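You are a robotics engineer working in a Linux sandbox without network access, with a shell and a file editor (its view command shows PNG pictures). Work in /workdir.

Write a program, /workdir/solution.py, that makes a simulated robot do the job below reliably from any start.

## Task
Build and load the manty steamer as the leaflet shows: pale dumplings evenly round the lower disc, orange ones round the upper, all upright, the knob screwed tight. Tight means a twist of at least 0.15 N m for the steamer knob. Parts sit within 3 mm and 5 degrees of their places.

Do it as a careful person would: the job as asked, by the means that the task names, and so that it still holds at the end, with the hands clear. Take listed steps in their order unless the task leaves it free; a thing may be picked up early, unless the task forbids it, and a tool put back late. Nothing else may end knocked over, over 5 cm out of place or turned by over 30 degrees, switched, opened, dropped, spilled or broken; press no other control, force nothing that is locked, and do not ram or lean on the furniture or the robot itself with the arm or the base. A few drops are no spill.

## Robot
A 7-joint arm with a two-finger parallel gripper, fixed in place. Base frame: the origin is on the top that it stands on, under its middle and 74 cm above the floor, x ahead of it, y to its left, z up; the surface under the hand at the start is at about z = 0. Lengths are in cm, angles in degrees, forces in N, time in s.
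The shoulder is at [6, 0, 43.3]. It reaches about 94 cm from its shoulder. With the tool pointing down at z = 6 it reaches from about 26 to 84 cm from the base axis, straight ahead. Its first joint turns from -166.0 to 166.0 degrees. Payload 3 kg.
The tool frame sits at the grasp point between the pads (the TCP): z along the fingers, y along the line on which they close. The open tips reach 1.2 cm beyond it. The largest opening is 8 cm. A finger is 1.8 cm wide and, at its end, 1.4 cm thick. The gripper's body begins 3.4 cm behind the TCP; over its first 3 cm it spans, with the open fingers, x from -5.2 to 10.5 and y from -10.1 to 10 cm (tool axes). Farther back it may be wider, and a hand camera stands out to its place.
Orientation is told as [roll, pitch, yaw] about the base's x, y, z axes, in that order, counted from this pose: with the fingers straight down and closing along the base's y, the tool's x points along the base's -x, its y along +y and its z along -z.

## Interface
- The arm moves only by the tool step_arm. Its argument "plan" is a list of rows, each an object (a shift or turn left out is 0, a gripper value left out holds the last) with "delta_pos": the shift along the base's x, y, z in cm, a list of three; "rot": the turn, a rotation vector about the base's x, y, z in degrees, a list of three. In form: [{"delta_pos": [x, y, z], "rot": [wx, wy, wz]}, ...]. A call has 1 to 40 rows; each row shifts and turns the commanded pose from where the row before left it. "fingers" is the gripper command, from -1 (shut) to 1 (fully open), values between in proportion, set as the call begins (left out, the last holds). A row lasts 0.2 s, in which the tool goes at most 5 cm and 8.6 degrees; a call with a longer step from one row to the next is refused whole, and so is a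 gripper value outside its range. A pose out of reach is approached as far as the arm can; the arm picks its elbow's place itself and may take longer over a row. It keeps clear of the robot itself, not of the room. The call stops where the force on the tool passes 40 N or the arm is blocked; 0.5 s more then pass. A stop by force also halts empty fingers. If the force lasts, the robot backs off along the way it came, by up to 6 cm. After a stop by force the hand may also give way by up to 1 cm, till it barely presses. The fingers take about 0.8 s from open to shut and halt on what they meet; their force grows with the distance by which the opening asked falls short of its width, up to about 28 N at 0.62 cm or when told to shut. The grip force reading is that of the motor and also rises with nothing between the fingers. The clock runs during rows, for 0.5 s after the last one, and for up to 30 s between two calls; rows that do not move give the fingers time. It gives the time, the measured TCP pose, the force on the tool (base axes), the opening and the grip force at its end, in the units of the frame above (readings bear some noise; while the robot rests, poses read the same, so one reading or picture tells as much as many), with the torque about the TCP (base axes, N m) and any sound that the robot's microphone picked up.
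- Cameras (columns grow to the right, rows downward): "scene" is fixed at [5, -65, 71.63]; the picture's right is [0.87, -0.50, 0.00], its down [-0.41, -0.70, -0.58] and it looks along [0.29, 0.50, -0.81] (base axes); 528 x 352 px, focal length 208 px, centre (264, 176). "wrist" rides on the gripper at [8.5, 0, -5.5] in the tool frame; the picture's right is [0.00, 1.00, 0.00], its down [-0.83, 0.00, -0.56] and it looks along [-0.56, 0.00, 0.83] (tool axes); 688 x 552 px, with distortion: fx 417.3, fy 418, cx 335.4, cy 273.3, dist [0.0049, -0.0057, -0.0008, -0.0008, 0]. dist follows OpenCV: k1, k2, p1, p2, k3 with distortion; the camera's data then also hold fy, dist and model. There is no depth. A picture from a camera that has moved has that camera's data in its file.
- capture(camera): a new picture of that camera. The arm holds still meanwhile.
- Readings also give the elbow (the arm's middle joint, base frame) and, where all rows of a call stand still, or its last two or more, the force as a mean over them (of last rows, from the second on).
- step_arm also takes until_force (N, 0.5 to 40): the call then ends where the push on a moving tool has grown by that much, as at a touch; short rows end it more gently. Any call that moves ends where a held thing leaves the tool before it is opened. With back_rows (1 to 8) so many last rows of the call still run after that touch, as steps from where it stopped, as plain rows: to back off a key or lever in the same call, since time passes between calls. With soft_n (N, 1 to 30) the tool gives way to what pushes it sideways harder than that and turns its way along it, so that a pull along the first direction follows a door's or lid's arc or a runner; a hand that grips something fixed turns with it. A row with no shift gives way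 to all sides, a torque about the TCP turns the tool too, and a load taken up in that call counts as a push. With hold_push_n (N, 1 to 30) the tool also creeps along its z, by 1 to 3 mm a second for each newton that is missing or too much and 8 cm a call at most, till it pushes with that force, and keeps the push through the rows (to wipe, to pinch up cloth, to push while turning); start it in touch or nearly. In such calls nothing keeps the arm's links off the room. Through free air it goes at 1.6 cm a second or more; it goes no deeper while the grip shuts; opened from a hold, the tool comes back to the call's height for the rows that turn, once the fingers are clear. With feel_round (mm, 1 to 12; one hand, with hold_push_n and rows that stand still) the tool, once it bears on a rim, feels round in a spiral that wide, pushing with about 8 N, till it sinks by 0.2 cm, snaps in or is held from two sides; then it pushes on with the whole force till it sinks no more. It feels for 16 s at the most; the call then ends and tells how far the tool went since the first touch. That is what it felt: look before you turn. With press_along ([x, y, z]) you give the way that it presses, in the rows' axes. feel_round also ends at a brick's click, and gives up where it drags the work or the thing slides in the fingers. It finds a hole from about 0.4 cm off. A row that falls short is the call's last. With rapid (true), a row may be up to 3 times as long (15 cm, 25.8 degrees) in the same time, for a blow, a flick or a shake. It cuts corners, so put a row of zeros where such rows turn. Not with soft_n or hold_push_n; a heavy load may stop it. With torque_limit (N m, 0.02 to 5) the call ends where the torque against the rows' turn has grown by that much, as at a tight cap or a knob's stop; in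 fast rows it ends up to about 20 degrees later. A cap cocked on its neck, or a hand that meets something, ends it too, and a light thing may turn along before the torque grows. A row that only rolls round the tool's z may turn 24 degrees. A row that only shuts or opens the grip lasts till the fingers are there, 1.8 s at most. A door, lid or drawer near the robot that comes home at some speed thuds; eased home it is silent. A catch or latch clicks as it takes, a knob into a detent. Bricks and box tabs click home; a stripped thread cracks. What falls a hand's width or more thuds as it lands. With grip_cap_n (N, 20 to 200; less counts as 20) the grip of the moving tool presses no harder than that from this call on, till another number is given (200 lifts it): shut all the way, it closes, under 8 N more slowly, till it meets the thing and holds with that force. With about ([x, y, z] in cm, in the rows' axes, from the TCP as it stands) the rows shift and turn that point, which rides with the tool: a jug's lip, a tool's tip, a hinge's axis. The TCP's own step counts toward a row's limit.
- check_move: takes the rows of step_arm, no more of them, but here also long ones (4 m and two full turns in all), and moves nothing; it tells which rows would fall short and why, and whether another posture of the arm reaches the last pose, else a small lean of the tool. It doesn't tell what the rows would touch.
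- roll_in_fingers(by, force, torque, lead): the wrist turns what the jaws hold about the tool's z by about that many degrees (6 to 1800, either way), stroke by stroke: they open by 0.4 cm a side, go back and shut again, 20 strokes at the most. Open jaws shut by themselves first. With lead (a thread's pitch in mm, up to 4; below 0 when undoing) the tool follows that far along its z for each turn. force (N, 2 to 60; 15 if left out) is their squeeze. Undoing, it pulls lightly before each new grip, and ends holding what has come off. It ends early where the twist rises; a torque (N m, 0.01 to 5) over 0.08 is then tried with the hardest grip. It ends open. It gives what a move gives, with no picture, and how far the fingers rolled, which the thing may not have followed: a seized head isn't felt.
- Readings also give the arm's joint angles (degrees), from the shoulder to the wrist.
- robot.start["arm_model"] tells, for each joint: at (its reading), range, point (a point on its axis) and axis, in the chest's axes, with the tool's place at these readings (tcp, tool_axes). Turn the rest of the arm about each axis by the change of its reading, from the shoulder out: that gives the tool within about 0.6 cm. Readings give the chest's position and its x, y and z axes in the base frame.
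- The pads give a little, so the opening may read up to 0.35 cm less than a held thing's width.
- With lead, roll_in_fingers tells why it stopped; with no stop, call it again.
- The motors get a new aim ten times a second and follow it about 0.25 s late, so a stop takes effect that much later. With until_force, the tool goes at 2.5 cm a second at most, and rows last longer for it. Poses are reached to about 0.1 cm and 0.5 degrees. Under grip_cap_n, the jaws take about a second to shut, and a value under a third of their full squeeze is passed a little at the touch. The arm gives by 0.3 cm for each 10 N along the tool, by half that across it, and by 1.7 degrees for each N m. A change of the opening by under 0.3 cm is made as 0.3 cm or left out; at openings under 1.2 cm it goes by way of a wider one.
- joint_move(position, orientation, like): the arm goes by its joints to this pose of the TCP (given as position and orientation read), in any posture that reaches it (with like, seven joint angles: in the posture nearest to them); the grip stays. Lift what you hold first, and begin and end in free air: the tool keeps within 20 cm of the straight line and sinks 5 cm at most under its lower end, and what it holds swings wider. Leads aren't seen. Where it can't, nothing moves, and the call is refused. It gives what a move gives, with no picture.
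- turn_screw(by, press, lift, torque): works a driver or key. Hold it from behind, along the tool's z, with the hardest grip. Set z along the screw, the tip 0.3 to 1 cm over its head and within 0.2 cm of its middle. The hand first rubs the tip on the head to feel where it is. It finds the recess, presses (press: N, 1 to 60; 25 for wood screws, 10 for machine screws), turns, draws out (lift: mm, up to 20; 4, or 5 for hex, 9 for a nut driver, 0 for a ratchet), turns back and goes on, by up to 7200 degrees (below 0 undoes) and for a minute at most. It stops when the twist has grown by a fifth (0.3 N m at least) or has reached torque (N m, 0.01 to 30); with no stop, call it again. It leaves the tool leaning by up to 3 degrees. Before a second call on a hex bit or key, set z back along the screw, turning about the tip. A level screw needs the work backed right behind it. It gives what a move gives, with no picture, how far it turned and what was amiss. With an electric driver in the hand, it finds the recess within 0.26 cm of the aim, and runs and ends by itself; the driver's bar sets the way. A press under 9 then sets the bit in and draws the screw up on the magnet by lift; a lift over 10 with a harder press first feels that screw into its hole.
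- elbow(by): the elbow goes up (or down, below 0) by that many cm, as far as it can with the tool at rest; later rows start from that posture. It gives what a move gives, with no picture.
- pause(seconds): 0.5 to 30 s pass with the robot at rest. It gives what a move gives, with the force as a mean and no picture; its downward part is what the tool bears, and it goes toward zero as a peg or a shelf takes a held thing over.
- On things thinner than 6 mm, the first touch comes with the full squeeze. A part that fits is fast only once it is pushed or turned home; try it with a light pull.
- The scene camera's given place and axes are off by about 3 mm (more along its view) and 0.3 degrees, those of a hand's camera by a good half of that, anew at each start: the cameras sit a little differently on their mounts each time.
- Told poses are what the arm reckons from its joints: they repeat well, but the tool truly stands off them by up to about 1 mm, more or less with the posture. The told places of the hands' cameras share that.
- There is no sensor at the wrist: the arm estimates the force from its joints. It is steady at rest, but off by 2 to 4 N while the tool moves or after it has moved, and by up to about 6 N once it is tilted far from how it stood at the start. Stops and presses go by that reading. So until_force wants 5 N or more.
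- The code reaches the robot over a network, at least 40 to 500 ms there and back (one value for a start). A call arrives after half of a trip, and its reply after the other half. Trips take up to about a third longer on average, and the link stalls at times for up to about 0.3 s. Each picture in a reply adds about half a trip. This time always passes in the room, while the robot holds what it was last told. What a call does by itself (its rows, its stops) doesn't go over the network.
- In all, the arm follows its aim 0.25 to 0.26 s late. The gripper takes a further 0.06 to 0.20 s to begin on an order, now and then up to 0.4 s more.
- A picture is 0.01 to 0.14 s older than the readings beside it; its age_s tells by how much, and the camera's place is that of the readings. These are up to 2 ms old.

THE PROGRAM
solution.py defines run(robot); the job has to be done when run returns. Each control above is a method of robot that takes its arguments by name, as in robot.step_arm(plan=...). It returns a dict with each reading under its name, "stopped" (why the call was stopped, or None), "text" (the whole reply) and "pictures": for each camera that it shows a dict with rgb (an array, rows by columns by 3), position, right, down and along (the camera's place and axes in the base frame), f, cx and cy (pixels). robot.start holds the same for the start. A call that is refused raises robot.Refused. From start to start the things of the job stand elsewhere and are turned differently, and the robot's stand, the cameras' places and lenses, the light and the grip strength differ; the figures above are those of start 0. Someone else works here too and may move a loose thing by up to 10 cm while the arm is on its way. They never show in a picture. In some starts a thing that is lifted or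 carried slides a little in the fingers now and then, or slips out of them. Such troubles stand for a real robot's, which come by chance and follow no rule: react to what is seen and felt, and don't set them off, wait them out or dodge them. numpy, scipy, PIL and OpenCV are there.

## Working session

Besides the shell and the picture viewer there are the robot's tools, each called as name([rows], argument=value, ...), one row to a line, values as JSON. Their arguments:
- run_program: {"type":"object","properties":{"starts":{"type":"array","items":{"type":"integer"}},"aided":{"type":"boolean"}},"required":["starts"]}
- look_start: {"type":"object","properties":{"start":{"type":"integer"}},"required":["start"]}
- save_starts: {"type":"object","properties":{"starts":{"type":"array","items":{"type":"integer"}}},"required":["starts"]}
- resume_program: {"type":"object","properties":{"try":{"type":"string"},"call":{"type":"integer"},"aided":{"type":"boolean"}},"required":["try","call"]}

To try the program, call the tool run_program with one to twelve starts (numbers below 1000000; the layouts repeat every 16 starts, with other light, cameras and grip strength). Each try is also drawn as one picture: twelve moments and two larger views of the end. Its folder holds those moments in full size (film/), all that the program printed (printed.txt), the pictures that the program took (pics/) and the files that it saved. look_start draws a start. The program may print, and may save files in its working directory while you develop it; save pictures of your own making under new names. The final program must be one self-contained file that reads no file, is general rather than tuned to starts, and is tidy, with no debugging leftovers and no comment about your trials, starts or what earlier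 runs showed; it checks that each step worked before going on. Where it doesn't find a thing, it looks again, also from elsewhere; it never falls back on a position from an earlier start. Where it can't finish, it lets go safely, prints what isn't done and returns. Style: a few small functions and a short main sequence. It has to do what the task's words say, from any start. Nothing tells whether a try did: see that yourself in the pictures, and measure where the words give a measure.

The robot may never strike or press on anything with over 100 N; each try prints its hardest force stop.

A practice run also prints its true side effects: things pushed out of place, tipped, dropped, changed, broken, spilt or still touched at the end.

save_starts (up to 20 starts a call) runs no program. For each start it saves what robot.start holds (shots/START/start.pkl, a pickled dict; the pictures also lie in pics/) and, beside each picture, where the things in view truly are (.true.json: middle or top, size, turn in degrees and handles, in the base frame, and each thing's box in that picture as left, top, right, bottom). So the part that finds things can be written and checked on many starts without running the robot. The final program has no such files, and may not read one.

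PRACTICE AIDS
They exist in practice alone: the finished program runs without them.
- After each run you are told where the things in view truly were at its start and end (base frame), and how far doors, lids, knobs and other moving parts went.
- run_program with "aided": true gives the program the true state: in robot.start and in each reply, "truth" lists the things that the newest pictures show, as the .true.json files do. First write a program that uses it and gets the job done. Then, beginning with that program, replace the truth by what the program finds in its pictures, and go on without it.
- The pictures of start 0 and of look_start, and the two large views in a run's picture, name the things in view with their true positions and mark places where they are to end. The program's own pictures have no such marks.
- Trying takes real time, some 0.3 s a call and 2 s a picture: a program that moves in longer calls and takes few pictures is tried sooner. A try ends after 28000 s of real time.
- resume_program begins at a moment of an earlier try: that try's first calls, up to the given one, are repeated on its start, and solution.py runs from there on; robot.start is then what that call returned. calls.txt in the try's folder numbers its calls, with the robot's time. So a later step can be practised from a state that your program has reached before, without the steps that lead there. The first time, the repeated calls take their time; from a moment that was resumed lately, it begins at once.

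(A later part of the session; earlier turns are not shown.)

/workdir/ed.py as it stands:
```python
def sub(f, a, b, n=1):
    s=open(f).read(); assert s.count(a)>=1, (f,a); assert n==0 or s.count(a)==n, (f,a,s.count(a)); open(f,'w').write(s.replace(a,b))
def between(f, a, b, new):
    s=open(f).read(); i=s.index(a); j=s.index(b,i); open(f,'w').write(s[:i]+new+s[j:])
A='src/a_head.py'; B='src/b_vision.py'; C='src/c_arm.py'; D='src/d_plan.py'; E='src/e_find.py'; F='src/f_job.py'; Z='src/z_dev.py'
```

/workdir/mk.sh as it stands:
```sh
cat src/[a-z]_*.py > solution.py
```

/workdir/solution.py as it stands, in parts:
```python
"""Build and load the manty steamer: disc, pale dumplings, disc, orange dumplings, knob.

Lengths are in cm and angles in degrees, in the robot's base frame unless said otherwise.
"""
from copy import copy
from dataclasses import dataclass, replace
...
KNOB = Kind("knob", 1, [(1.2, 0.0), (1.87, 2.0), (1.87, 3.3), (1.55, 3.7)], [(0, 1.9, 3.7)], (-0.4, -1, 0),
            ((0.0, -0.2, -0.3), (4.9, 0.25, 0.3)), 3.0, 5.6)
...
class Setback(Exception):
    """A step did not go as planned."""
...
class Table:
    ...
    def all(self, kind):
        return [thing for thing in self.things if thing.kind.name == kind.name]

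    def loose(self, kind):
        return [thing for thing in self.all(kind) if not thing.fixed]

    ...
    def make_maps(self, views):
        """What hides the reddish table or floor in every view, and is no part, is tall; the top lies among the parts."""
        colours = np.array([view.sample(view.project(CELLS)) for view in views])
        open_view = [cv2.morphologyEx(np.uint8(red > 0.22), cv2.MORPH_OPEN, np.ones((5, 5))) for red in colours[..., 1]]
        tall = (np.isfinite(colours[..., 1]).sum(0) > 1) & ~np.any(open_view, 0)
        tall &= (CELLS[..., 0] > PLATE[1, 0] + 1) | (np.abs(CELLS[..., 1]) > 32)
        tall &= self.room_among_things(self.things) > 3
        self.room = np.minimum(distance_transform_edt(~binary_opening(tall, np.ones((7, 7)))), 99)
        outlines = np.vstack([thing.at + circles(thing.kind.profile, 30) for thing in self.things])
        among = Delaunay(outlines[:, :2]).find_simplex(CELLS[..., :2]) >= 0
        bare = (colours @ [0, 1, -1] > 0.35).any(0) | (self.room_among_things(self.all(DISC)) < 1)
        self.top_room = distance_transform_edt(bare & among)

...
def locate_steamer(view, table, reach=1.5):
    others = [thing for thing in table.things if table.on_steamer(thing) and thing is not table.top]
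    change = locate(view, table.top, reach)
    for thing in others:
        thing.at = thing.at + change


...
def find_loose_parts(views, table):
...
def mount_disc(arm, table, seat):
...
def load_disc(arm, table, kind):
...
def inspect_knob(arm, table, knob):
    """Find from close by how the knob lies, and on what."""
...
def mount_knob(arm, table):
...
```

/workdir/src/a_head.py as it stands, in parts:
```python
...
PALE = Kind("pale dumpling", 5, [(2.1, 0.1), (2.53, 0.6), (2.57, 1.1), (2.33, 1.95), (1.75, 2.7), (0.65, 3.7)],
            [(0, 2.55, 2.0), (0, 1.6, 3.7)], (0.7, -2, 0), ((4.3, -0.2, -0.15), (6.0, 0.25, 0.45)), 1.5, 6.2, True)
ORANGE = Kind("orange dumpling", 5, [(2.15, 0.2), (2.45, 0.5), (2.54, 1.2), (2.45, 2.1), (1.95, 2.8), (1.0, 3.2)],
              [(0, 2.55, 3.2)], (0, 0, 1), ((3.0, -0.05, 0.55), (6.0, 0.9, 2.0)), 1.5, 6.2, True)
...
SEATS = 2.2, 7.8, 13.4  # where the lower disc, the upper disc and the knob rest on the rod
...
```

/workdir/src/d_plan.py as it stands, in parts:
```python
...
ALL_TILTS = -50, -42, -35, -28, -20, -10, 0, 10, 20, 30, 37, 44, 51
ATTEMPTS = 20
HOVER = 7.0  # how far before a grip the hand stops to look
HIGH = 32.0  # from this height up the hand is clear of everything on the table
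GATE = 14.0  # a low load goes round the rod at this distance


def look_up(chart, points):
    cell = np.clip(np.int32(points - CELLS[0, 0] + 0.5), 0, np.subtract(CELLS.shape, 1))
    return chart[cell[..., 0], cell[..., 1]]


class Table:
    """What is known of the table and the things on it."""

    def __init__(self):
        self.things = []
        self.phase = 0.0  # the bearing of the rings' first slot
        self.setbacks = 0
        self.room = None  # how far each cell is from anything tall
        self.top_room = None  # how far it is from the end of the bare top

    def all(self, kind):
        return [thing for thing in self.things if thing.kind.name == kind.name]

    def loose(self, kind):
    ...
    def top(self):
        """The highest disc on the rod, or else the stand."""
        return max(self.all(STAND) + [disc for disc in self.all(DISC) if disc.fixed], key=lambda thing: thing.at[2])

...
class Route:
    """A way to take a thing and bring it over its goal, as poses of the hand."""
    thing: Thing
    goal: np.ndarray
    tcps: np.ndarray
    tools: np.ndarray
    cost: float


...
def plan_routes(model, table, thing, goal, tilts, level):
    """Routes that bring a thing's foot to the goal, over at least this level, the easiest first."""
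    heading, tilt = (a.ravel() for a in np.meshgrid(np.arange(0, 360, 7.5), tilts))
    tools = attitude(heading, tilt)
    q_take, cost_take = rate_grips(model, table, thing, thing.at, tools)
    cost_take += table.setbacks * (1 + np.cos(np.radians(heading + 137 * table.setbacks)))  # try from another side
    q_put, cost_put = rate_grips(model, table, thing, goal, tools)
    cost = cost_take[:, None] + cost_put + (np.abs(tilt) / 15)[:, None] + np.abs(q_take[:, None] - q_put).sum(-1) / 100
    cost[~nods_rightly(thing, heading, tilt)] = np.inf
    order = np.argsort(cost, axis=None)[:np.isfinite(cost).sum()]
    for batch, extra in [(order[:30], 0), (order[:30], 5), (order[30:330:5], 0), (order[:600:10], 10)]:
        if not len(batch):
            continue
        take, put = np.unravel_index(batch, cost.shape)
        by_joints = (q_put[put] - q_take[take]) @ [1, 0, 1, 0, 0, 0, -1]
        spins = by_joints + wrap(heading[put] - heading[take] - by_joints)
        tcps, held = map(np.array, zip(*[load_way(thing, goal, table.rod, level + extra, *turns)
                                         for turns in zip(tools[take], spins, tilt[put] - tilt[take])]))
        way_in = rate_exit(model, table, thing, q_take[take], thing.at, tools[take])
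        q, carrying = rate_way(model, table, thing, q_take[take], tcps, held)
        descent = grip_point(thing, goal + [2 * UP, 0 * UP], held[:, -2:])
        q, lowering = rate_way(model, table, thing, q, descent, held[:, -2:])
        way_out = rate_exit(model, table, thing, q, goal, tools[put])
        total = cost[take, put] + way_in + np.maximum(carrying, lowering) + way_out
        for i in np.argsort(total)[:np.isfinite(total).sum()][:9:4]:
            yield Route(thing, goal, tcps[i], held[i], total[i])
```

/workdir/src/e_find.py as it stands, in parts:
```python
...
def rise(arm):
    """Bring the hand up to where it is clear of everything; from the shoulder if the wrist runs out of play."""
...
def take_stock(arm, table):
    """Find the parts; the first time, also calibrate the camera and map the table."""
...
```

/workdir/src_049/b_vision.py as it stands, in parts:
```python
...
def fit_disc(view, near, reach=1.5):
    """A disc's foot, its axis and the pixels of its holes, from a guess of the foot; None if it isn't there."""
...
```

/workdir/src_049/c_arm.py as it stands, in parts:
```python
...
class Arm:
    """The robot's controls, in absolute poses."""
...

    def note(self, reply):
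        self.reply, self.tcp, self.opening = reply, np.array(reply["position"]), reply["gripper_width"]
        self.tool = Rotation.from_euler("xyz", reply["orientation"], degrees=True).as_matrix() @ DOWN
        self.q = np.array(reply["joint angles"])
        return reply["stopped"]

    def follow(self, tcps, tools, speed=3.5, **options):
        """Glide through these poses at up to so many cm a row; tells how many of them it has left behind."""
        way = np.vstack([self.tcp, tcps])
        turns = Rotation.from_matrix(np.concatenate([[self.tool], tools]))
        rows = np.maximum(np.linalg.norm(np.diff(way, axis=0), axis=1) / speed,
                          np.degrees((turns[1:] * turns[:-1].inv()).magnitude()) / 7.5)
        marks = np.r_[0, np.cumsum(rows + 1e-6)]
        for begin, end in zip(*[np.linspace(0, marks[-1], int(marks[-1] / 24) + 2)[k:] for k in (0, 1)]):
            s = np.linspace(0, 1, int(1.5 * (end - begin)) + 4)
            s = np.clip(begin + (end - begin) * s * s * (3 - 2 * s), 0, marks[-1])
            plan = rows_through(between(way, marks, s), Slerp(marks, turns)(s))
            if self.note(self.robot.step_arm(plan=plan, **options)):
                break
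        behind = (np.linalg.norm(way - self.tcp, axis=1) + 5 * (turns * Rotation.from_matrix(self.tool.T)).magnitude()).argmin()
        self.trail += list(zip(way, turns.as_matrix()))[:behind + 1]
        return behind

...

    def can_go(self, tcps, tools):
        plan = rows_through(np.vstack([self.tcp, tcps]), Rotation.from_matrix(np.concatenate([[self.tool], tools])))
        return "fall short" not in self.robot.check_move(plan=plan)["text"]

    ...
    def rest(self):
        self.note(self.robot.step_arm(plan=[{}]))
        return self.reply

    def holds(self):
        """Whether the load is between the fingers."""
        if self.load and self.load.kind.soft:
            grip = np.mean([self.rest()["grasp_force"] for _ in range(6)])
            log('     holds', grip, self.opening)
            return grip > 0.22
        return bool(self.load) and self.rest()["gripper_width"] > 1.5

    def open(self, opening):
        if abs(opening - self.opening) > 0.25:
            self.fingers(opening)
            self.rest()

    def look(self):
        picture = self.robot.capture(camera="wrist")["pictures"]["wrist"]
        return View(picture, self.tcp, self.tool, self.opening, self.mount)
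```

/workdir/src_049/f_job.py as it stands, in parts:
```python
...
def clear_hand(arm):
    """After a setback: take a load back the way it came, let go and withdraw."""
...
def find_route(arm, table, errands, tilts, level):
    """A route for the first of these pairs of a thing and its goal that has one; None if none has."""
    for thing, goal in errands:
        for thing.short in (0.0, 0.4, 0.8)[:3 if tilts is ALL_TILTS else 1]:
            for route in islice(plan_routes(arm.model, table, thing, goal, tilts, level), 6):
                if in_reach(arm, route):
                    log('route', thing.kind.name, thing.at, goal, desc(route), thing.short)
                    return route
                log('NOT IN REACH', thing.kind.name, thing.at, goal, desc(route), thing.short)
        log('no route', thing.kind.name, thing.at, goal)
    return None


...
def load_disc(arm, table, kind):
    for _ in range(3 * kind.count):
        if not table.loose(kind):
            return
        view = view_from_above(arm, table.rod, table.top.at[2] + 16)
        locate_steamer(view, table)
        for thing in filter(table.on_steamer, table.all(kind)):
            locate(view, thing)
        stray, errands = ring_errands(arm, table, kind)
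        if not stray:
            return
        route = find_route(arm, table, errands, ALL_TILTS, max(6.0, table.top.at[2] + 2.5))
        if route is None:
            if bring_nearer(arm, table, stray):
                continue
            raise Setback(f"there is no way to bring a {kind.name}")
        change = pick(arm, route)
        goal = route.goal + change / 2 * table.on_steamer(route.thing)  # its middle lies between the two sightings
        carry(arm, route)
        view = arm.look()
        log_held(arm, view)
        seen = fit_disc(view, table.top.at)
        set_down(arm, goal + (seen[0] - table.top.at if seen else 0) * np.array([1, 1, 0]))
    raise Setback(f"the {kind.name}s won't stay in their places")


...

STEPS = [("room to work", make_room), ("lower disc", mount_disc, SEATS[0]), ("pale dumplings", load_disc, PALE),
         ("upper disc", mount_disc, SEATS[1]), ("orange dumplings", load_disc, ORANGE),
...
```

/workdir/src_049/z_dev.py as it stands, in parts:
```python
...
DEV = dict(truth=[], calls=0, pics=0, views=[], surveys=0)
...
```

```bash
cd /workdir && cp -r src src_051 && python - <<'E'
from ed import *
import re
# drop all pure logging lines
for f in (C, E, F):
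    L = open(f).read().split('\n')
    L = [l for l in L if not re.match(r"\s*(log\(|log_seen\(|log_held\(|show\(|DEV\[|arm\.look\(\); log|jaw = |jaw\.append)", l)]
    open(f, 'w').write('\n'.join(L))

sub(C, '''            grip = np.mean([self.rest()["grasp_force"] for _ in range(6)])
            return grip > 0.22
''', '''            return np.mean([self.rest()["grasp_force"] for _ in range(6)]) > 0.22
''')
sub(C, '''        for begin, end in zip(*[np.linspace(0, marks[-1], int(marks[-1] / 24) + 2)[k:] for k in (0, 1)]):
''', '''        halts = np.linspace(0, marks[-1], int(marks[-1] / 24) + 2)  # one call each, eased in and out
        for begin, end in zip(halts, halts[1:]):
''')
sub(C, '''        behind = (np.linalg.norm(way - self.tcp, axis=1) + 5 * (turns * Rotation.from_matrix(self.tool.T)).magnitude()).argmin()
''', '''        twists = (turns * Rotation.from_matrix(self.tool.T)).magnitude()
        behind = np.argmin(np.linalg.norm(way - self.tcp, axis=1) + 5 * twists)
''')
sub(C, '''    def note(self, reply):
''', '''    def note(self, reply):
        """Take in a reply's readings; tells why the call was stopped, if it was."""
''')
sub(C, '''    def can_go(self, tcps, tools):
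''', '''    def can_go(self, tcps, tools):
''')

sub(D, '''    tools: np.ndarray
    cost: float
''', '''    tools: np.ndarray
''')
sub(D, 'yield Route(thing, goal, tcps[i], held[i], total[i])', 'yield Route(thing, goal, tcps[i], held[i])')
sub(D, 'ATTEMPTS = 20\n', '')

sub(F, '''        view = arm.look()
        seen = fit_disc(view, table.top.at)
''', '''        seen = fit_disc(arm.look(), table.top.at)
''')
sub(F, '''        for thing.short in (0.0, 0.4, 0.8)[:3 if tilts is ALL_TILTS else 1]:
''', '''        for short in (0.0, 0.4, 0.8) if tilts is ALL_TILTS else (0.0,):
            thing.short = short
''')
between(F, 'STEPS = [', '\x00', '') if False else None
s = open(F).read(); i = s.index('STEPS = [')
open(F, 'w').write(s[:i] + '''ATTEMPTS = 20
STEPS = [("room to work", make_room), ("lower disc", mount_disc, SEATS[0]), ("pale dumplings", load_disc, PALE),
         ("upper disc", mount_disc, SEATS[1]), ("orange dumplings", load_disc, ORANGE),
         ("knob upright", right_knob), ("knob on the rod", mount_knob), ("knob tight", tighten_knob)]


def run(robot):
    """Go through the steps; after a setback, look everything over again and go on with what is left."""
    arm, table, undone = Arm(robot), Table(), STEPS
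    while table.setbacks < ATTEMPTS:
        try:
            take_stock(arm, table)
            for number, (_, step, *details) in enumerate(STEPS):
                undone = STEPS[number:]
                step(arm, table, *details)
            rise(arm)
            print("The steamer is built and loaded, and its knob is tight.")
            return
        except (Setback, robot.Refused, ValueError) as setback:
            print(f"Setback: {setback}")
            table.setbacks += 1
            clear_hand(arm)
    print("Not done:", ", ".join(name for name, *_ in undone))
''')
E
cat src/[a-y]_*.py > /tmp/clean.py; grep -nE "log\(|show\(|DEV|truth|desc\(|jaw" /tmp/clean.py; awk 'length>120{print FILENAME": "FNR": "length}' /tmp/clean.py; python -m pyflakes /tmp/clean.py 2>&1 | head; wc -l /tmp/clean.py; cat src/e_find.py src/f_job.py
```

```text
149:        red, green, blue = cv2.split(np.log(cv2.GaussianBlur(rgb, (0, 0), 0.8) + 8))
868:    """Close on a dumpling from just outside it in two of the jaws' least steps; longer ones make them press."""
/tmp/clean.py: 563: 121
python3.13: No module named pyflakes
1215 /tmp/clean.py
# ---------------------------------------------------------------- taking stock

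def rise(arm):
    """Bring the hand up to where it is clear of everything; from the shoulder if the wrist runs out of play."""
    if arm.tcp[2] < HIGH - 1:
        arm.move(high_point(arm.model, arm.tcp, arm.tool))
    if arm.tcp[2] < HIGH - 1:
        points, _, tools = arm.model.forward(arm.q - np.outer(np.arange(2, 60, 2), np.eye(7)[1]))
        count = np.argmax(points[:, 7, 2] > HIGH) + 1
        arm.go(points[:count, 7], tools[:count])


def travel(arm, tcp, tool):
    """Bring the empty hand to a pose, from above."""
    rise(arm)
    high = tcp if tcp[2] >= HIGH else high_point(arm.model, tcp, tool)
    arm.swing(high, tool)
    if tcp[2] < HIGH:
        arm.go(tcp, tool)


def locate(view, thing, reach=1.5):
    """Bring a thing's place up to date from a close picture; tells how far it has changed."""
    if thing.kind is DISC:
        at, axis, _ = fit_disc(view, thing.at, reach) or (None, None, None)
        seen = at is not None and abs(at[2] - thing.at[2]) < 0.6 and span(axis) < 0.07
    else:
        at, score = fit_outline(view, thing.kind, thing.at, reach)
        seen = score > (0.3 if span(at - thing.at) < 0.3 else 0.45)
    if not seen:
        raise Setback(f"the {thing.kind.name} is not where it was")
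    change = (at - thing.at) * [1, 1, 0]
    thing.at = thing.at + change
    return change


def locate_steamer(view, table, reach=1.5):
    others = [thing for thing in table.things if table.on_steamer(thing) and thing is not table.top]
    change = locate(view, table.top, reach)
    for thing in others:
        thing.at = thing.at + change


def view_from_above(arm, at, height):
    """A picture straight down on a place."""
    tool = attitude(bearing(at - arm.model.shoulder), 34)
    arm.open(8.0)
    travel(arm, at * [1, 1, 0] + height * UP - tool @ CAMERA * [1, 1, 0], tool)
    return arm.look()


def overview(arm, turned):
    """Pictures of the whole table from high up."""
    views = []
    arm.open(8.0)
    for radius, tilt, azimuths in ((34, 30, range(-72, 73, 36)), (52, 8, range(66, -67, -22))):
        for azimuth in np.add(azimuths, turned):
            travel(arm, arm.model.shoulder * [1, 1, 0] + polar(radius, azimuth, 44), attitude(azimuth, tilt))
            views.append(arm.look())
    return views


def find_loose_parts(views, table):
    table.things = [thing for thing in table.things if thing.fixed]
    for kind in KINDS:
        if len(table.all(kind)) == kind.count:
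            continue
        if kind in (STAND, DISC):
            found = sightings(views, kind, [0.0], lambda views, spot: 0.0)
        else:
            floors = [disc.at[2] + DISC_FLOOR for disc in table.all(DISC) if disc is table.top]
            found = sightings(views, kind, [BOARD_TOP] + floors, table.ground)
        for score, new in found:
            taken = any(np.linalg.norm(new.at - thing.at) < (10 if kind is DISC else 4) for thing in table.things)
            if score > 0.6 and not taken and len(table.all(kind)) < kind.count:
                table.things.append(new)
    return [kind.name for kind in KINDS if len(table.all(kind)) < kind.count]


def survey(arm, table):
    """Find all the parts; tells the pictures that it took."""
    views = []
    if any(thing.fixed for thing in table.things):
        views.append(view_from_above(arm, table.rod, 28))
        locate_steamer(views[0], table, reach=11)
    for turned in (0, 11, -11):
        views += overview(arm, turned)
        missing = find_loose_parts(views, table)
        if not missing:
            return views
    raise Setback(f"a {missing[0]} is nowhere to be seen")


def calibrate(arm, table):
    """Find how the camera sits on its mount, from a disc's holes seen from several sides."""
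    disc = min(table.all(DISC), key=lambda disc: abs(span(disc.at - arm.model.shoulder) - 45))
    heading, views = bearing(disc.at - arm.model.shoulder), []
    for spin, tilt in ((120, 0), (30, 0), (-60, 0), (0, 45)):
        travel(arm, disc.at + 16 * UP, attitude(heading + spin, tilt))
        views.append(arm.look())
    fits = [fit_disc(view, disc.at) for view in views]
    if not all(fits):
        raise Setback("the disc is not where it was")

    def misfit(x):
        for view in views:
            view.correct(x[:6])
        floor = disc.at + [*x[6:], DISC_FLOOR]
        return np.concatenate([ring_misfit(view, fit[2], floor) for view, fit in zip(views, fits)] + [0.15 * x[:6]])
    best = least_squares(misfit, np.zeros(8), loss="soft_l1", f_scale=0.03)
    if np.std(best.fun) > 0.06:
        raise Setback("the pictures of the disc don't agree")
    arm.mount = best.x[:6]


def take_stock(arm, table):
    """Find the parts; the first time, also calibrate the camera and map the table."""
    views = survey(arm, table)
    if table.room is None:
        calibrate(arm, table)
        for view in views:
            view.correct(arm.mount)
        if find_loose_parts(views, table):
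            views = survey(arm, table)
        table.make_maps(views)
        table.phase = bearing(table.rod - arm.model.shoulder)


# ---------------------------------------------------------------- handling

def hold_softly(arm):
    """Close on a dumpling from just outside it in two of the jaws' least steps; longer ones make them press."""
    for opening in (BRIM, BRIM + 0.5) * 3 + (BRIM,):
        arm.fingers(opening)
        if abs(arm.opening - BRIM) < 0.08:
            break
    for _ in range(2):
        before = arm.opening
        for less in (0.21, 0.27):
            arm.fingers(before - less)
            for _ in range(2):
                if arm.reply["grasp_force"] > 3.3 or arm.opening < before - 0.45:
                    arm.open(PALE.opening)
                    raise Setback("the fingers began to press")
                arm.rest()
            if arm.opening < before - 0.12:
                break


def hold_firmly(arm):
    arm.fingers(0, cap=200)
    arm.rest()


def hover_point(thing, foot, tool):
    return grip_point(thing, foot, tool) - HOVER * tool[:, 2]


def close_look(arm, route):
    """A picture of the route's thing from just before the grip."""
    thing, tool = route.thing, route.tools[0]
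    arm.open(thing.kind.opening)
    travel(arm, hover_point(thing, thing.at, tool), tool)
    return arm.look()


def pick(arm, route):
    """Grip and lift the route's thing; tells how far off its known place a close look found it."""
    thing, tool = route.thing, route.tools[0]
    change = locate(close_look(arm, route), thing)
    if span(change) > 1.0:
        raise Setback(f"the {thing.kind.name} has been moved")
    grip = grip_point(thing, thing.at, tool)
    arm.go(grip - 4 * tool[:, 2], tool)
    arm.go(grip, tool, speed=1.0, until_force=8)
    arm.settle(grip, tool)
    (hold_softly if thing.kind.soft else hold_firmly)(arm)
    arm.load, arm.trail = thing, []
    arm.go(route.tcps[0] + change, tool, speed=1.5)
    if not arm.holds():
        raise Setback(f"the {thing.kind.name} didn't come along")
    arm.go(route.tcps[1], route.tools[1])
    return change


def carry(arm, route):
    arm.go(route.tcps[2:], route.tools[2:], speed=2.0)
    if not arm.holds():
        raise Setback(f"the {route.thing.kind.name} has slipped out of the fingers")


def let_go(arm, opening):
    """Open the fingers and back off along them."""
    arm.open(opening)
    arm.load = None
    arm.go(arm.tcp - HOVER * arm.tool[:, 2], arm.tool, speed=2.0)


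def set_down(arm, goal):
    thing, tool = arm.load, arm.tool
    grip = grip_point(thing, goal, tool)
    arm.go(grip + 0.6 * UP, tool, speed=1.0)
    arm.settle(grip, tool)
    thing.at = goal
    let_go(arm, thing.kind.opening)


def clear_hand(arm):
    """After a setback: take a load back the way it came, let go and withdraw."""
    way = arm.trail[::-1]
    for _ in range(8):
        if not way or not arm.holds():
            break
        way = way[arm.follow(*map(np.array, zip(*way)), speed=1.0, until_force=10):]
        if "force" in (arm.reply["stopped"] or "") and np.linalg.norm(arm.tcp - arm.trail[0][0]) < 5:
            break
    if arm.tcp[2] < ROD_TOP + 5:
        arm.open(max(arm.opening, arm.load.kind.opening if arm.load else 5.0))
        arm.move(arm.tcp - HOVER * arm.tool[:, 2], speed=2.0)
    arm.load = None
    arm.move(high_point(arm.model, arm.tcp, arm.tool))


def in_reach(arm, route):
    """Take the empty hand to where the route begins, and ask the robot whether it can go the whole of it."""
    thing, take, put = route.thing, route.tools[0], route.tools[-1]
    hover = hover_point(thing, thing.at, take)
    try:
        travel(arm, high_point(arm.model, hover, take), take)
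    except arm.robot.Refused:
        return False
    return arm.can_go([hover, grip_point(thing, thing.at, take), *route.tcps, grip_point(thing, route.goal, put),
                       hover_point(thing, route.goal, put)], [take, take, *route.tools, put, put])


def find_route(arm, table, errands, tilts, level):
    """A route for the first of these pairs of a thing and its goal that has one; None if none has."""
    for thing, goal in errands:
        for short in (0.0, 0.4, 0.8) if tilts is ALL_TILTS else (0.0,):
            thing.short = short
            for route in islice(plan_routes(arm.model, table, thing, goal, tilts, level), 6):
                if in_reach(arm, route):
                    return route
    return None


def bring_nearer(arm, table, things):
    """Set one of these awkwardly lying things on a free part of the table; tells whether there was a way."""
    errands = [(thing, place) for thing in things for place in table.free_places(arm.model.shoulder)]
    route = find_route(arm, table, errands, ALL_TILTS, 6.0)
    if route:
        pick(arm, route)
        carry(arm, route)
        set_down(arm, route.goal)
    return bool(route)


def choose_route(arm, table, errands, tilts, level):
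    """Like find_route, but a thing is first brought nearer where there is none."""
    route = find_route(arm, table, errands, tilts, level)
    if not route and bring_nearer(arm, table, [thing for thing, _ in errands]):
        route = find_route(arm, table, errands, tilts, level)
    if not route:
        raise Setback(f"there is no way to bring the {errands[0][0].kind.name}")
    return route


# ---------------------------------------------------------------- the steps of the leaflet

def make_room(arm, table):
    """Fetch out what the steamer would box in."""
    for thing in table.loose(KNOB) + table.loose(PALE) + table.loose(ORANGE):
        if table.top.kind is STAND and boxed_in(arm.model, table, thing):
            bring_nearer(arm, table, [thing])


def sight_rod(arm, table, route):
    """Look at the steamer in the posture that will bring a part to its rod."""
    arm.open(8.0)
    travel(arm, table.rod + 22 * UP, route.tools[-1])
    locate_steamer(arm.look(), table)


def see_held_disc(arm):
    """The foot and the axis of the disc in the fingers, which has to sit as it was gripped."""
    expected = arm.tcp - DISC.grip_height * UP
    foot, axis, _ = fit_disc(arm.look(), expected) or (None, None, None)
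    if foot is None or np.linalg.norm(foot - expected) > 0.8 or span(axis) > 0.07:
        raise Setback("the disc has slid in the fingers")
    return foot, axis


def line_up_disc(arm, over):
    """Bring the held disc's foot to this place, level, by its holes."""
    for _ in range(5):
        foot, axis = see_held_disc(arm)
        if span(foot - over) < 0.07 and abs(foot[2] - over[2]) < 0.3 and span(axis) < 0.015:
            return foot
        levelled = Rotation.align_vectors(UP, axis)[0].as_matrix()
        arm.settle(over + levelled @ (arm.tcp - foot), levelled @ arm.tool)
    raise Setback("the disc won't line up with the rod")


def lower_on_rod(arm, depth):
    """Go down by this much from just over the rod; where the bore catches on its end, feel for the way."""
    top = arm.tcp[2]
    for _ in range(6):
        before = arm.tcp[2]
        arm.move(np.r_[arm.tcp[:2], top - depth], speed=min(0.5, depth / 6), until_force=8)
        if arm.tcp[2] < top - depth + 0.3 or not arm.holds():
            return
        if arm.tcp[2] > max(before - 0.15, top - 0.9):
            arm.note(arm.robot.step_arm(plan=[{}] * 3, hold_push_n=8, feel_round=3, press_along=[0, 0, -1]))
    raise Setback(f"the {arm.load.kind.name} won't go down the rod")


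def mount_disc(arm, table, seat):
    if table.top.at[2] > seat - 0.1:
        return
    tilts = (52, 56) if seat == SEATS[0] else (-20, -10, 0, 10, 20, 30, 40, 50)
    food = np.mean([thing.at for thing in table.all(PALE if seat == SEATS[0] else ORANGE)], 0)
    discs = sorted(table.loose(DISC), key=lambda disc: span(disc.at - food))
    route = choose_route(arm, table, [(disc, table.rod + seat * UP) for disc in discs], tilts, OVER_ROD)
    sight_rod(arm, table, route)
    pick(arm, route)
    see_held_disc(arm)
    carry(arm, route)
    foot = line_up_disc(arm, table.rod + (ROD_TOP + 0.6) * UP)
    lower_on_rod(arm, foot[2] - seat)
    route.thing.at = table.rod + seat * UP
    table.close_stack()
    let_go(arm, DISC.opening)
    locate_steamer(arm.look(), table)


def ring_errands(arm, table, kind):
    """Each dumpling that is out of place with each slot that is free for it, the handiest pair first."""
    shoulder, dumplings = arm.model.shoulder, table.all(kind)
    slots = table.top.at + polar(RING, table.phase + 72 * np.arange(5), DISC_FLOOR)
    misses = np.array([span(slots - thing.at) for thing in dumplings])
    stray = sorted(np.flatnonzero(misses.min(1) > SLACK), key=lambda i: span(dumplings[i].at - shoulder))
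    empty = sorted(np.flatnonzero(misses.min(0) > SLACK), key=lambda j: -span(slots[j] - shoulder))
    pairs = [((misses[i, j] > 3, abs(a - b), abs(span(dumplings[i].at - shoulder) - 50)), dumplings[i], slots[j])
             for a, i in enumerate(stray) for b, j in enumerate(empty) if np.delete(misses[:, j], i).min() > 5.3]
    return [dumplings[i] for i in stray], [pair[1:] for pair in sorted(pairs, key=lambda pair: pair[0])]


def load_disc(arm, table, kind):
    for _ in range(3 * kind.count):
        if not table.loose(kind):
            return
        view = view_from_above(arm, table.rod, table.top.at[2] + 16)
        locate_steamer(view, table)
        for thing in filter(table.on_steamer, table.all(kind)):
            locate(view, thing)
        stray, errands = ring_errands(arm, table, kind)
        if not stray:
            return
        route = find_route(arm, table, errands, ALL_TILTS, max(6.0, table.top.at[2] + 2.5))
        if route is None:
            if bring_nearer(arm, table, stray):
                continue
            raise Setback(f"there is no way to bring a {kind.name}")
        change = pick(arm, route)
        goal = route.goal + change / 2 * table.on_steamer(route.thing)  # its middle lies between the two sightings
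        carry(arm, route)
        seen = fit_disc(arm.look(), table.top.at)
        set_down(arm, goal + (seen[0] - table.top.at if seen else 0) * np.array([1, 1, 0]))
    raise Setback(f"the {kind.name}s won't stay in their places")


def inspect_knob(arm, table, knob):
    """Find from close by how the knob lies, and on what."""
    view = close_look(arm, choose_route(arm, table, [(knob, knob.at)], ALL_TILTS, 6.0))
    fits = [(*fit_outline(view, pose, np.r_[knob.at[:2], level], 2.5), pose)
            for level in {0.0, BOARD_TOP, knob.at[2]} for pose in KNOB_POSES]
    knob.at, score, knob.kind = max(fits, key=lambda fit: fit[1] + 0.1 * (fit[0][2] == knob.at[2]))
    if score < 0.6:
        raise Setback("the knob is not where it was")


def right_knob(arm, table):
    """A knob that has fallen and tipped over is set on its foot again, if need be by way of a free place."""
    for knob in table.loose(KNOB) * 7:
        inspect_knob(arm, table, knob)
        if knob.kind is KNOB:
            return
        knob.nod = RIGHTING
        righted = bring_nearer(arm, table, [knob])
        knob.nod = 0.0
        if not righted and not bring_nearer(arm, table, [knob]):
            break
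    if table.loose(KNOB):
        raise Setback("the knob can't be set upright")


def mount_knob(arm, table):
    knob = table.all(KNOB)[0]
    if knob.fixed:
        return
    route = choose_route(arm, table, [(knob, table.rod + ROD_TOP * UP)], (0,), OVER_ROD)
    sight_rod(arm, table, route)
    pick(arm, route)
    carry(arm, route)
    expected = arm.tcp - KNOB.grip_height * UP
    foot, score = fit_outline(arm.look(), KNOB, expected, 1.0)
    if score < 0.36 or span(foot - expected) > 0.3:
        raise Setback("the knob has slid in the fingers")
    arm.settle(grip_point(knob, table.rod + (ROD_TOP + 0.5) * UP, arm.tool), route.tools[-1])
    lower_on_rod(arm, 0.5 + KNOB_SLIDE)
    knob.at = table.rod + SEATS[2] * UP
    table.close_stack()
    let_go(arm, KNOB.opening)


def screw_stroke(arm, grip, tool):
    """Give the knob one stroke from this pose, and a hard turn more if it resists; tells whether it did."""
    arm.open(KNOB.opening)
    arm.go(grip, tool)
    arm.settle(grip, tool)
    stopped = arm.note(arm.robot.roll_in_fingers(by=STROKE, force=20, torque=TWIST, lead=PITCH))
    if stopped and "twist" not in stopped or span(arm.tcp - grip) > 0.5:
        raise Setback(stopped or "the hand has drawn the steamer aside")
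    if stopped:
        hold_firmly(arm)
        arm.go(arm.tcp, turn(-18 * UP) @ arm.tool)
    return bool(stopped)


def screw_round(arm, table):
    """Sight the knob anew and give it some strokes; tells whether it has resisted two of them in a row."""
    knob = table.all(KNOB)[0]
    tool = attitude(bearing(knob.at - arm.model.shoulder), 0)
    arm.open(KNOB.opening)
    travel(arm, hover_point(knob, knob.at, tool), tool)
    view = arm.look()
    locate_steamer(view, table)
    at, score = fit_outline(view, KNOB, knob.at + 0.3 * UP, 1.0)
    if score < 0.4 or span(at - knob.at) > 0.8:
        knob.fixed = False
        raise Setback("the knob isn't on the rod")
    grip, resisted = grip_point(knob, knob.at, tool) + 0.2 * UP, 0
    arm.go(grip, tool, speed=1.0, until_force=8)
    for _ in range(8):
        resisted = resisted + 1 if screw_stroke(arm, grip, turn(0.6 * STROKE * UP) @ tool) else 0
        if resisted == 2:
            break
    let_go(arm, KNOB.opening)
    return resisted == 2


def tighten_knob(arm, table):
    if not any(screw_round(arm, table) for _ in range(5)):
        raise Setback("the knob doesn't get tight")


ATTEMPTS = 20
STEPS = [("room to work", make_room), ("lower disc", mount_disc, SEATS[0]), ("pale dumplings", load_disc, PALE),
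         ("upper disc", mount_disc, SEATS[1]), ("orange dumplings", load_disc, ORANGE),
         ("knob upright", right_knob), ("knob on the rod", mount_knob), ("knob tight", tighten_knob)]


def run(robot):
    """Go through the steps; after a setback, look everything over again and go on with what is left."""
    arm, table, undone = Arm(robot), Table(), STEPS
    while table.setbacks < ATTEMPTS:
        try:
            take_stock(arm, table)
            for number, (_, step, *details) in enumerate(STEPS):
                undone = STEPS[number:]
                step(arm, table, *details)
            rise(arm)
            print("The steamer is built and loaded, and its knob is tight.")
            return
        except (Setback, robot.Refused, ValueError) as setback:
            print(f"Setback: {setback}")
            table.setbacks += 1
            clear_hand(arm)
    print("Not done:", ", ".join(name for name, *_ in undone))
```

```bash
cd /workdir && python - <<'E'
from ed import *
sub(D, '''        open_view = [cv2.morphologyEx(np.uint8(red > 0.22), cv2.MORPH_OPEN, np.ones((5, 5))) for red in colours[..., 1]]
''', '''        open_view = [cv2.morphologyEx(np.uint8(red), cv2.MORPH_OPEN, np.ones((5, 5))) for red in colours[..., 1] > 0.22]
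''')
sub(D, '''        """What hides the reddish table or floor in every view, and is no part, is tall; the top lies among the parts."""''',
       '''        """What is no part and hides the red table or floor in every view is tall; the top lies among the parts."""''')
def doc(f, head, text): sub(f, head + '\n', head + f'\n    """{text}"""\n')
doc(E, 'def locate_steamer(view, table, reach=1.5):', 'Like locate, for the steamer with all that is on it.')
doc(E, 'def find_loose_parts(views, table):', 'Seek anew all that has no fixed place yet; tells the kinds of which some are missing.')
doc(F, 'def mount_disc(arm, table, seat):', 'Thread a disc on the rod and down to this seat, unless one is there.')
doc(F, 'def load_disc(arm, table, kind):', 'Set dumplings on the top disc till a look from above shows each of the kind in a slot.')
doc(F, 'def mount_knob(arm, table):', 'Set the knob on the end of the rod, down to where its thread begins.')
sub(F, '''    for knob in table.loose(KNOB) * 7:
        inspect_knob(arm, table, knob)
''', '''    knob = table.all(KNOB)[0]
    if knob.fixed:
        return
    for _ in range(7):
        inspect_knob(arm, table, knob)
''')
sub(F, '''    if table.loose(KNOB):
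        raise Setback("the knob can't be set upright")''', '''    raise Setback("the knob can't be set upright")''')
sub(A, '''"""Build and load the manty steamer: disc, pale dumplings, disc, orange dumplings, knob.

''', '''"""Build and load the manty steamer: disc, pale dumplings, disc, orange dumplings, knob.

The parts are found in pictures of the wrist camera, and each is sighted again from close by before it is gripped.
A step that fails its check raises Setback; the hand then withdraws and the table is looked over anew.
''')
E
echo 'cat src/[a-y]_*.py > solution.py' > mk.sh; sh mk.sh; awk 'length>120{print FNR": "length}' solution.py
python - <<'E'
import ast,builtins
src=open('/workdir/solution.py').read(); t=ast.parse(src)
import solution as S
names={n.id for n in ast.walk(t) if isinstance(n,ast.Name) and isinstance(n.ctx,ast.Load)}|{n.attr for n in ast.walk(t) if isinstance(n,ast.Attribute)}
stored={n.id for n in ast.walk(t) if isinstance(n,ast.Name) and isinstance(n.ctx,ast.Store)}|{a.arg for n in ast.walk(t) if isinstance(n,ast.arguments) for a in n.args+([n.kwarg] if n.kwarg else [])}|{n.name for n in ast.walk(t) if isinstance(n,(ast.FunctionDef,ast.ExceptHandler))}
print('undefined',{n.id for n in ast.walk(t) if isinstance(n,ast.Name) and isinstance(n.ctx,ast.Load)}-stored-set(dir(S))-set(dir(builtins)))
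print('unused',[n for n in dir(S) if not n.startswith('__') and n not in names],[n.name for n in ast.walk(t) if isinstance(n,ast.FunctionDef) and n.name not in names])
print(sorted([(n.end_lineno-n.lineno+1,n.name) for n in ast.walk(t) if isinstance(n,ast.FunctionDef)])[-8:])
import re
L=src.split('\n')
for i,l in enumerate(L):
    if l.startswith('# ---'): print(i,repr(L[i-3][:20]),repr(L[i-2]),repr(L[i-1]),l[-25:])
print(repr(src[-60:]))
E
```

```text
undefined set()
unused ['run'] ['run', '__init__', '__init__', '__init__', '__init__']
[(18, 'follow'), (18, 'mount_disc'), (18, 'mount_knob'), (20, 'calibrate'), (20, 'screw_round'), (23, 'fit_disc'), (23, 'load_disc'), (26, 'plan_routes')]
21 'DOWN = np.diag([-1.0' '' '' --------------- the parts
140 '                    ' '' '' ------------------ seeing
338 '    return sorted(fo' '' '' ----------------- the arm
489 '        return View(' '' '' ----------- finding a way
738 '        total = cost' '        for i in np.argsort(total)[:np.isfinite(total).sum()][:9:4]:' '            yield Route(thing, goal, tcps[i], held[i])' ------------ taking stock
868 '        table.phase ' '' '' ---------------- handling
1007 '    return route' '' ''  the steps of the leaflet
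' print("Not done:", ", ".join(name for name, *_ in undone))\n'
```

```bash
cd /workdir && printf '\n\n' >> src/d_plan.py && sh mk.sh && python -c "import solution" && md5sum solution.py && cp solution.py final_a.py
```

```text
4ccf27f53741ad3c00a0ee3684c01718  solution.py
```

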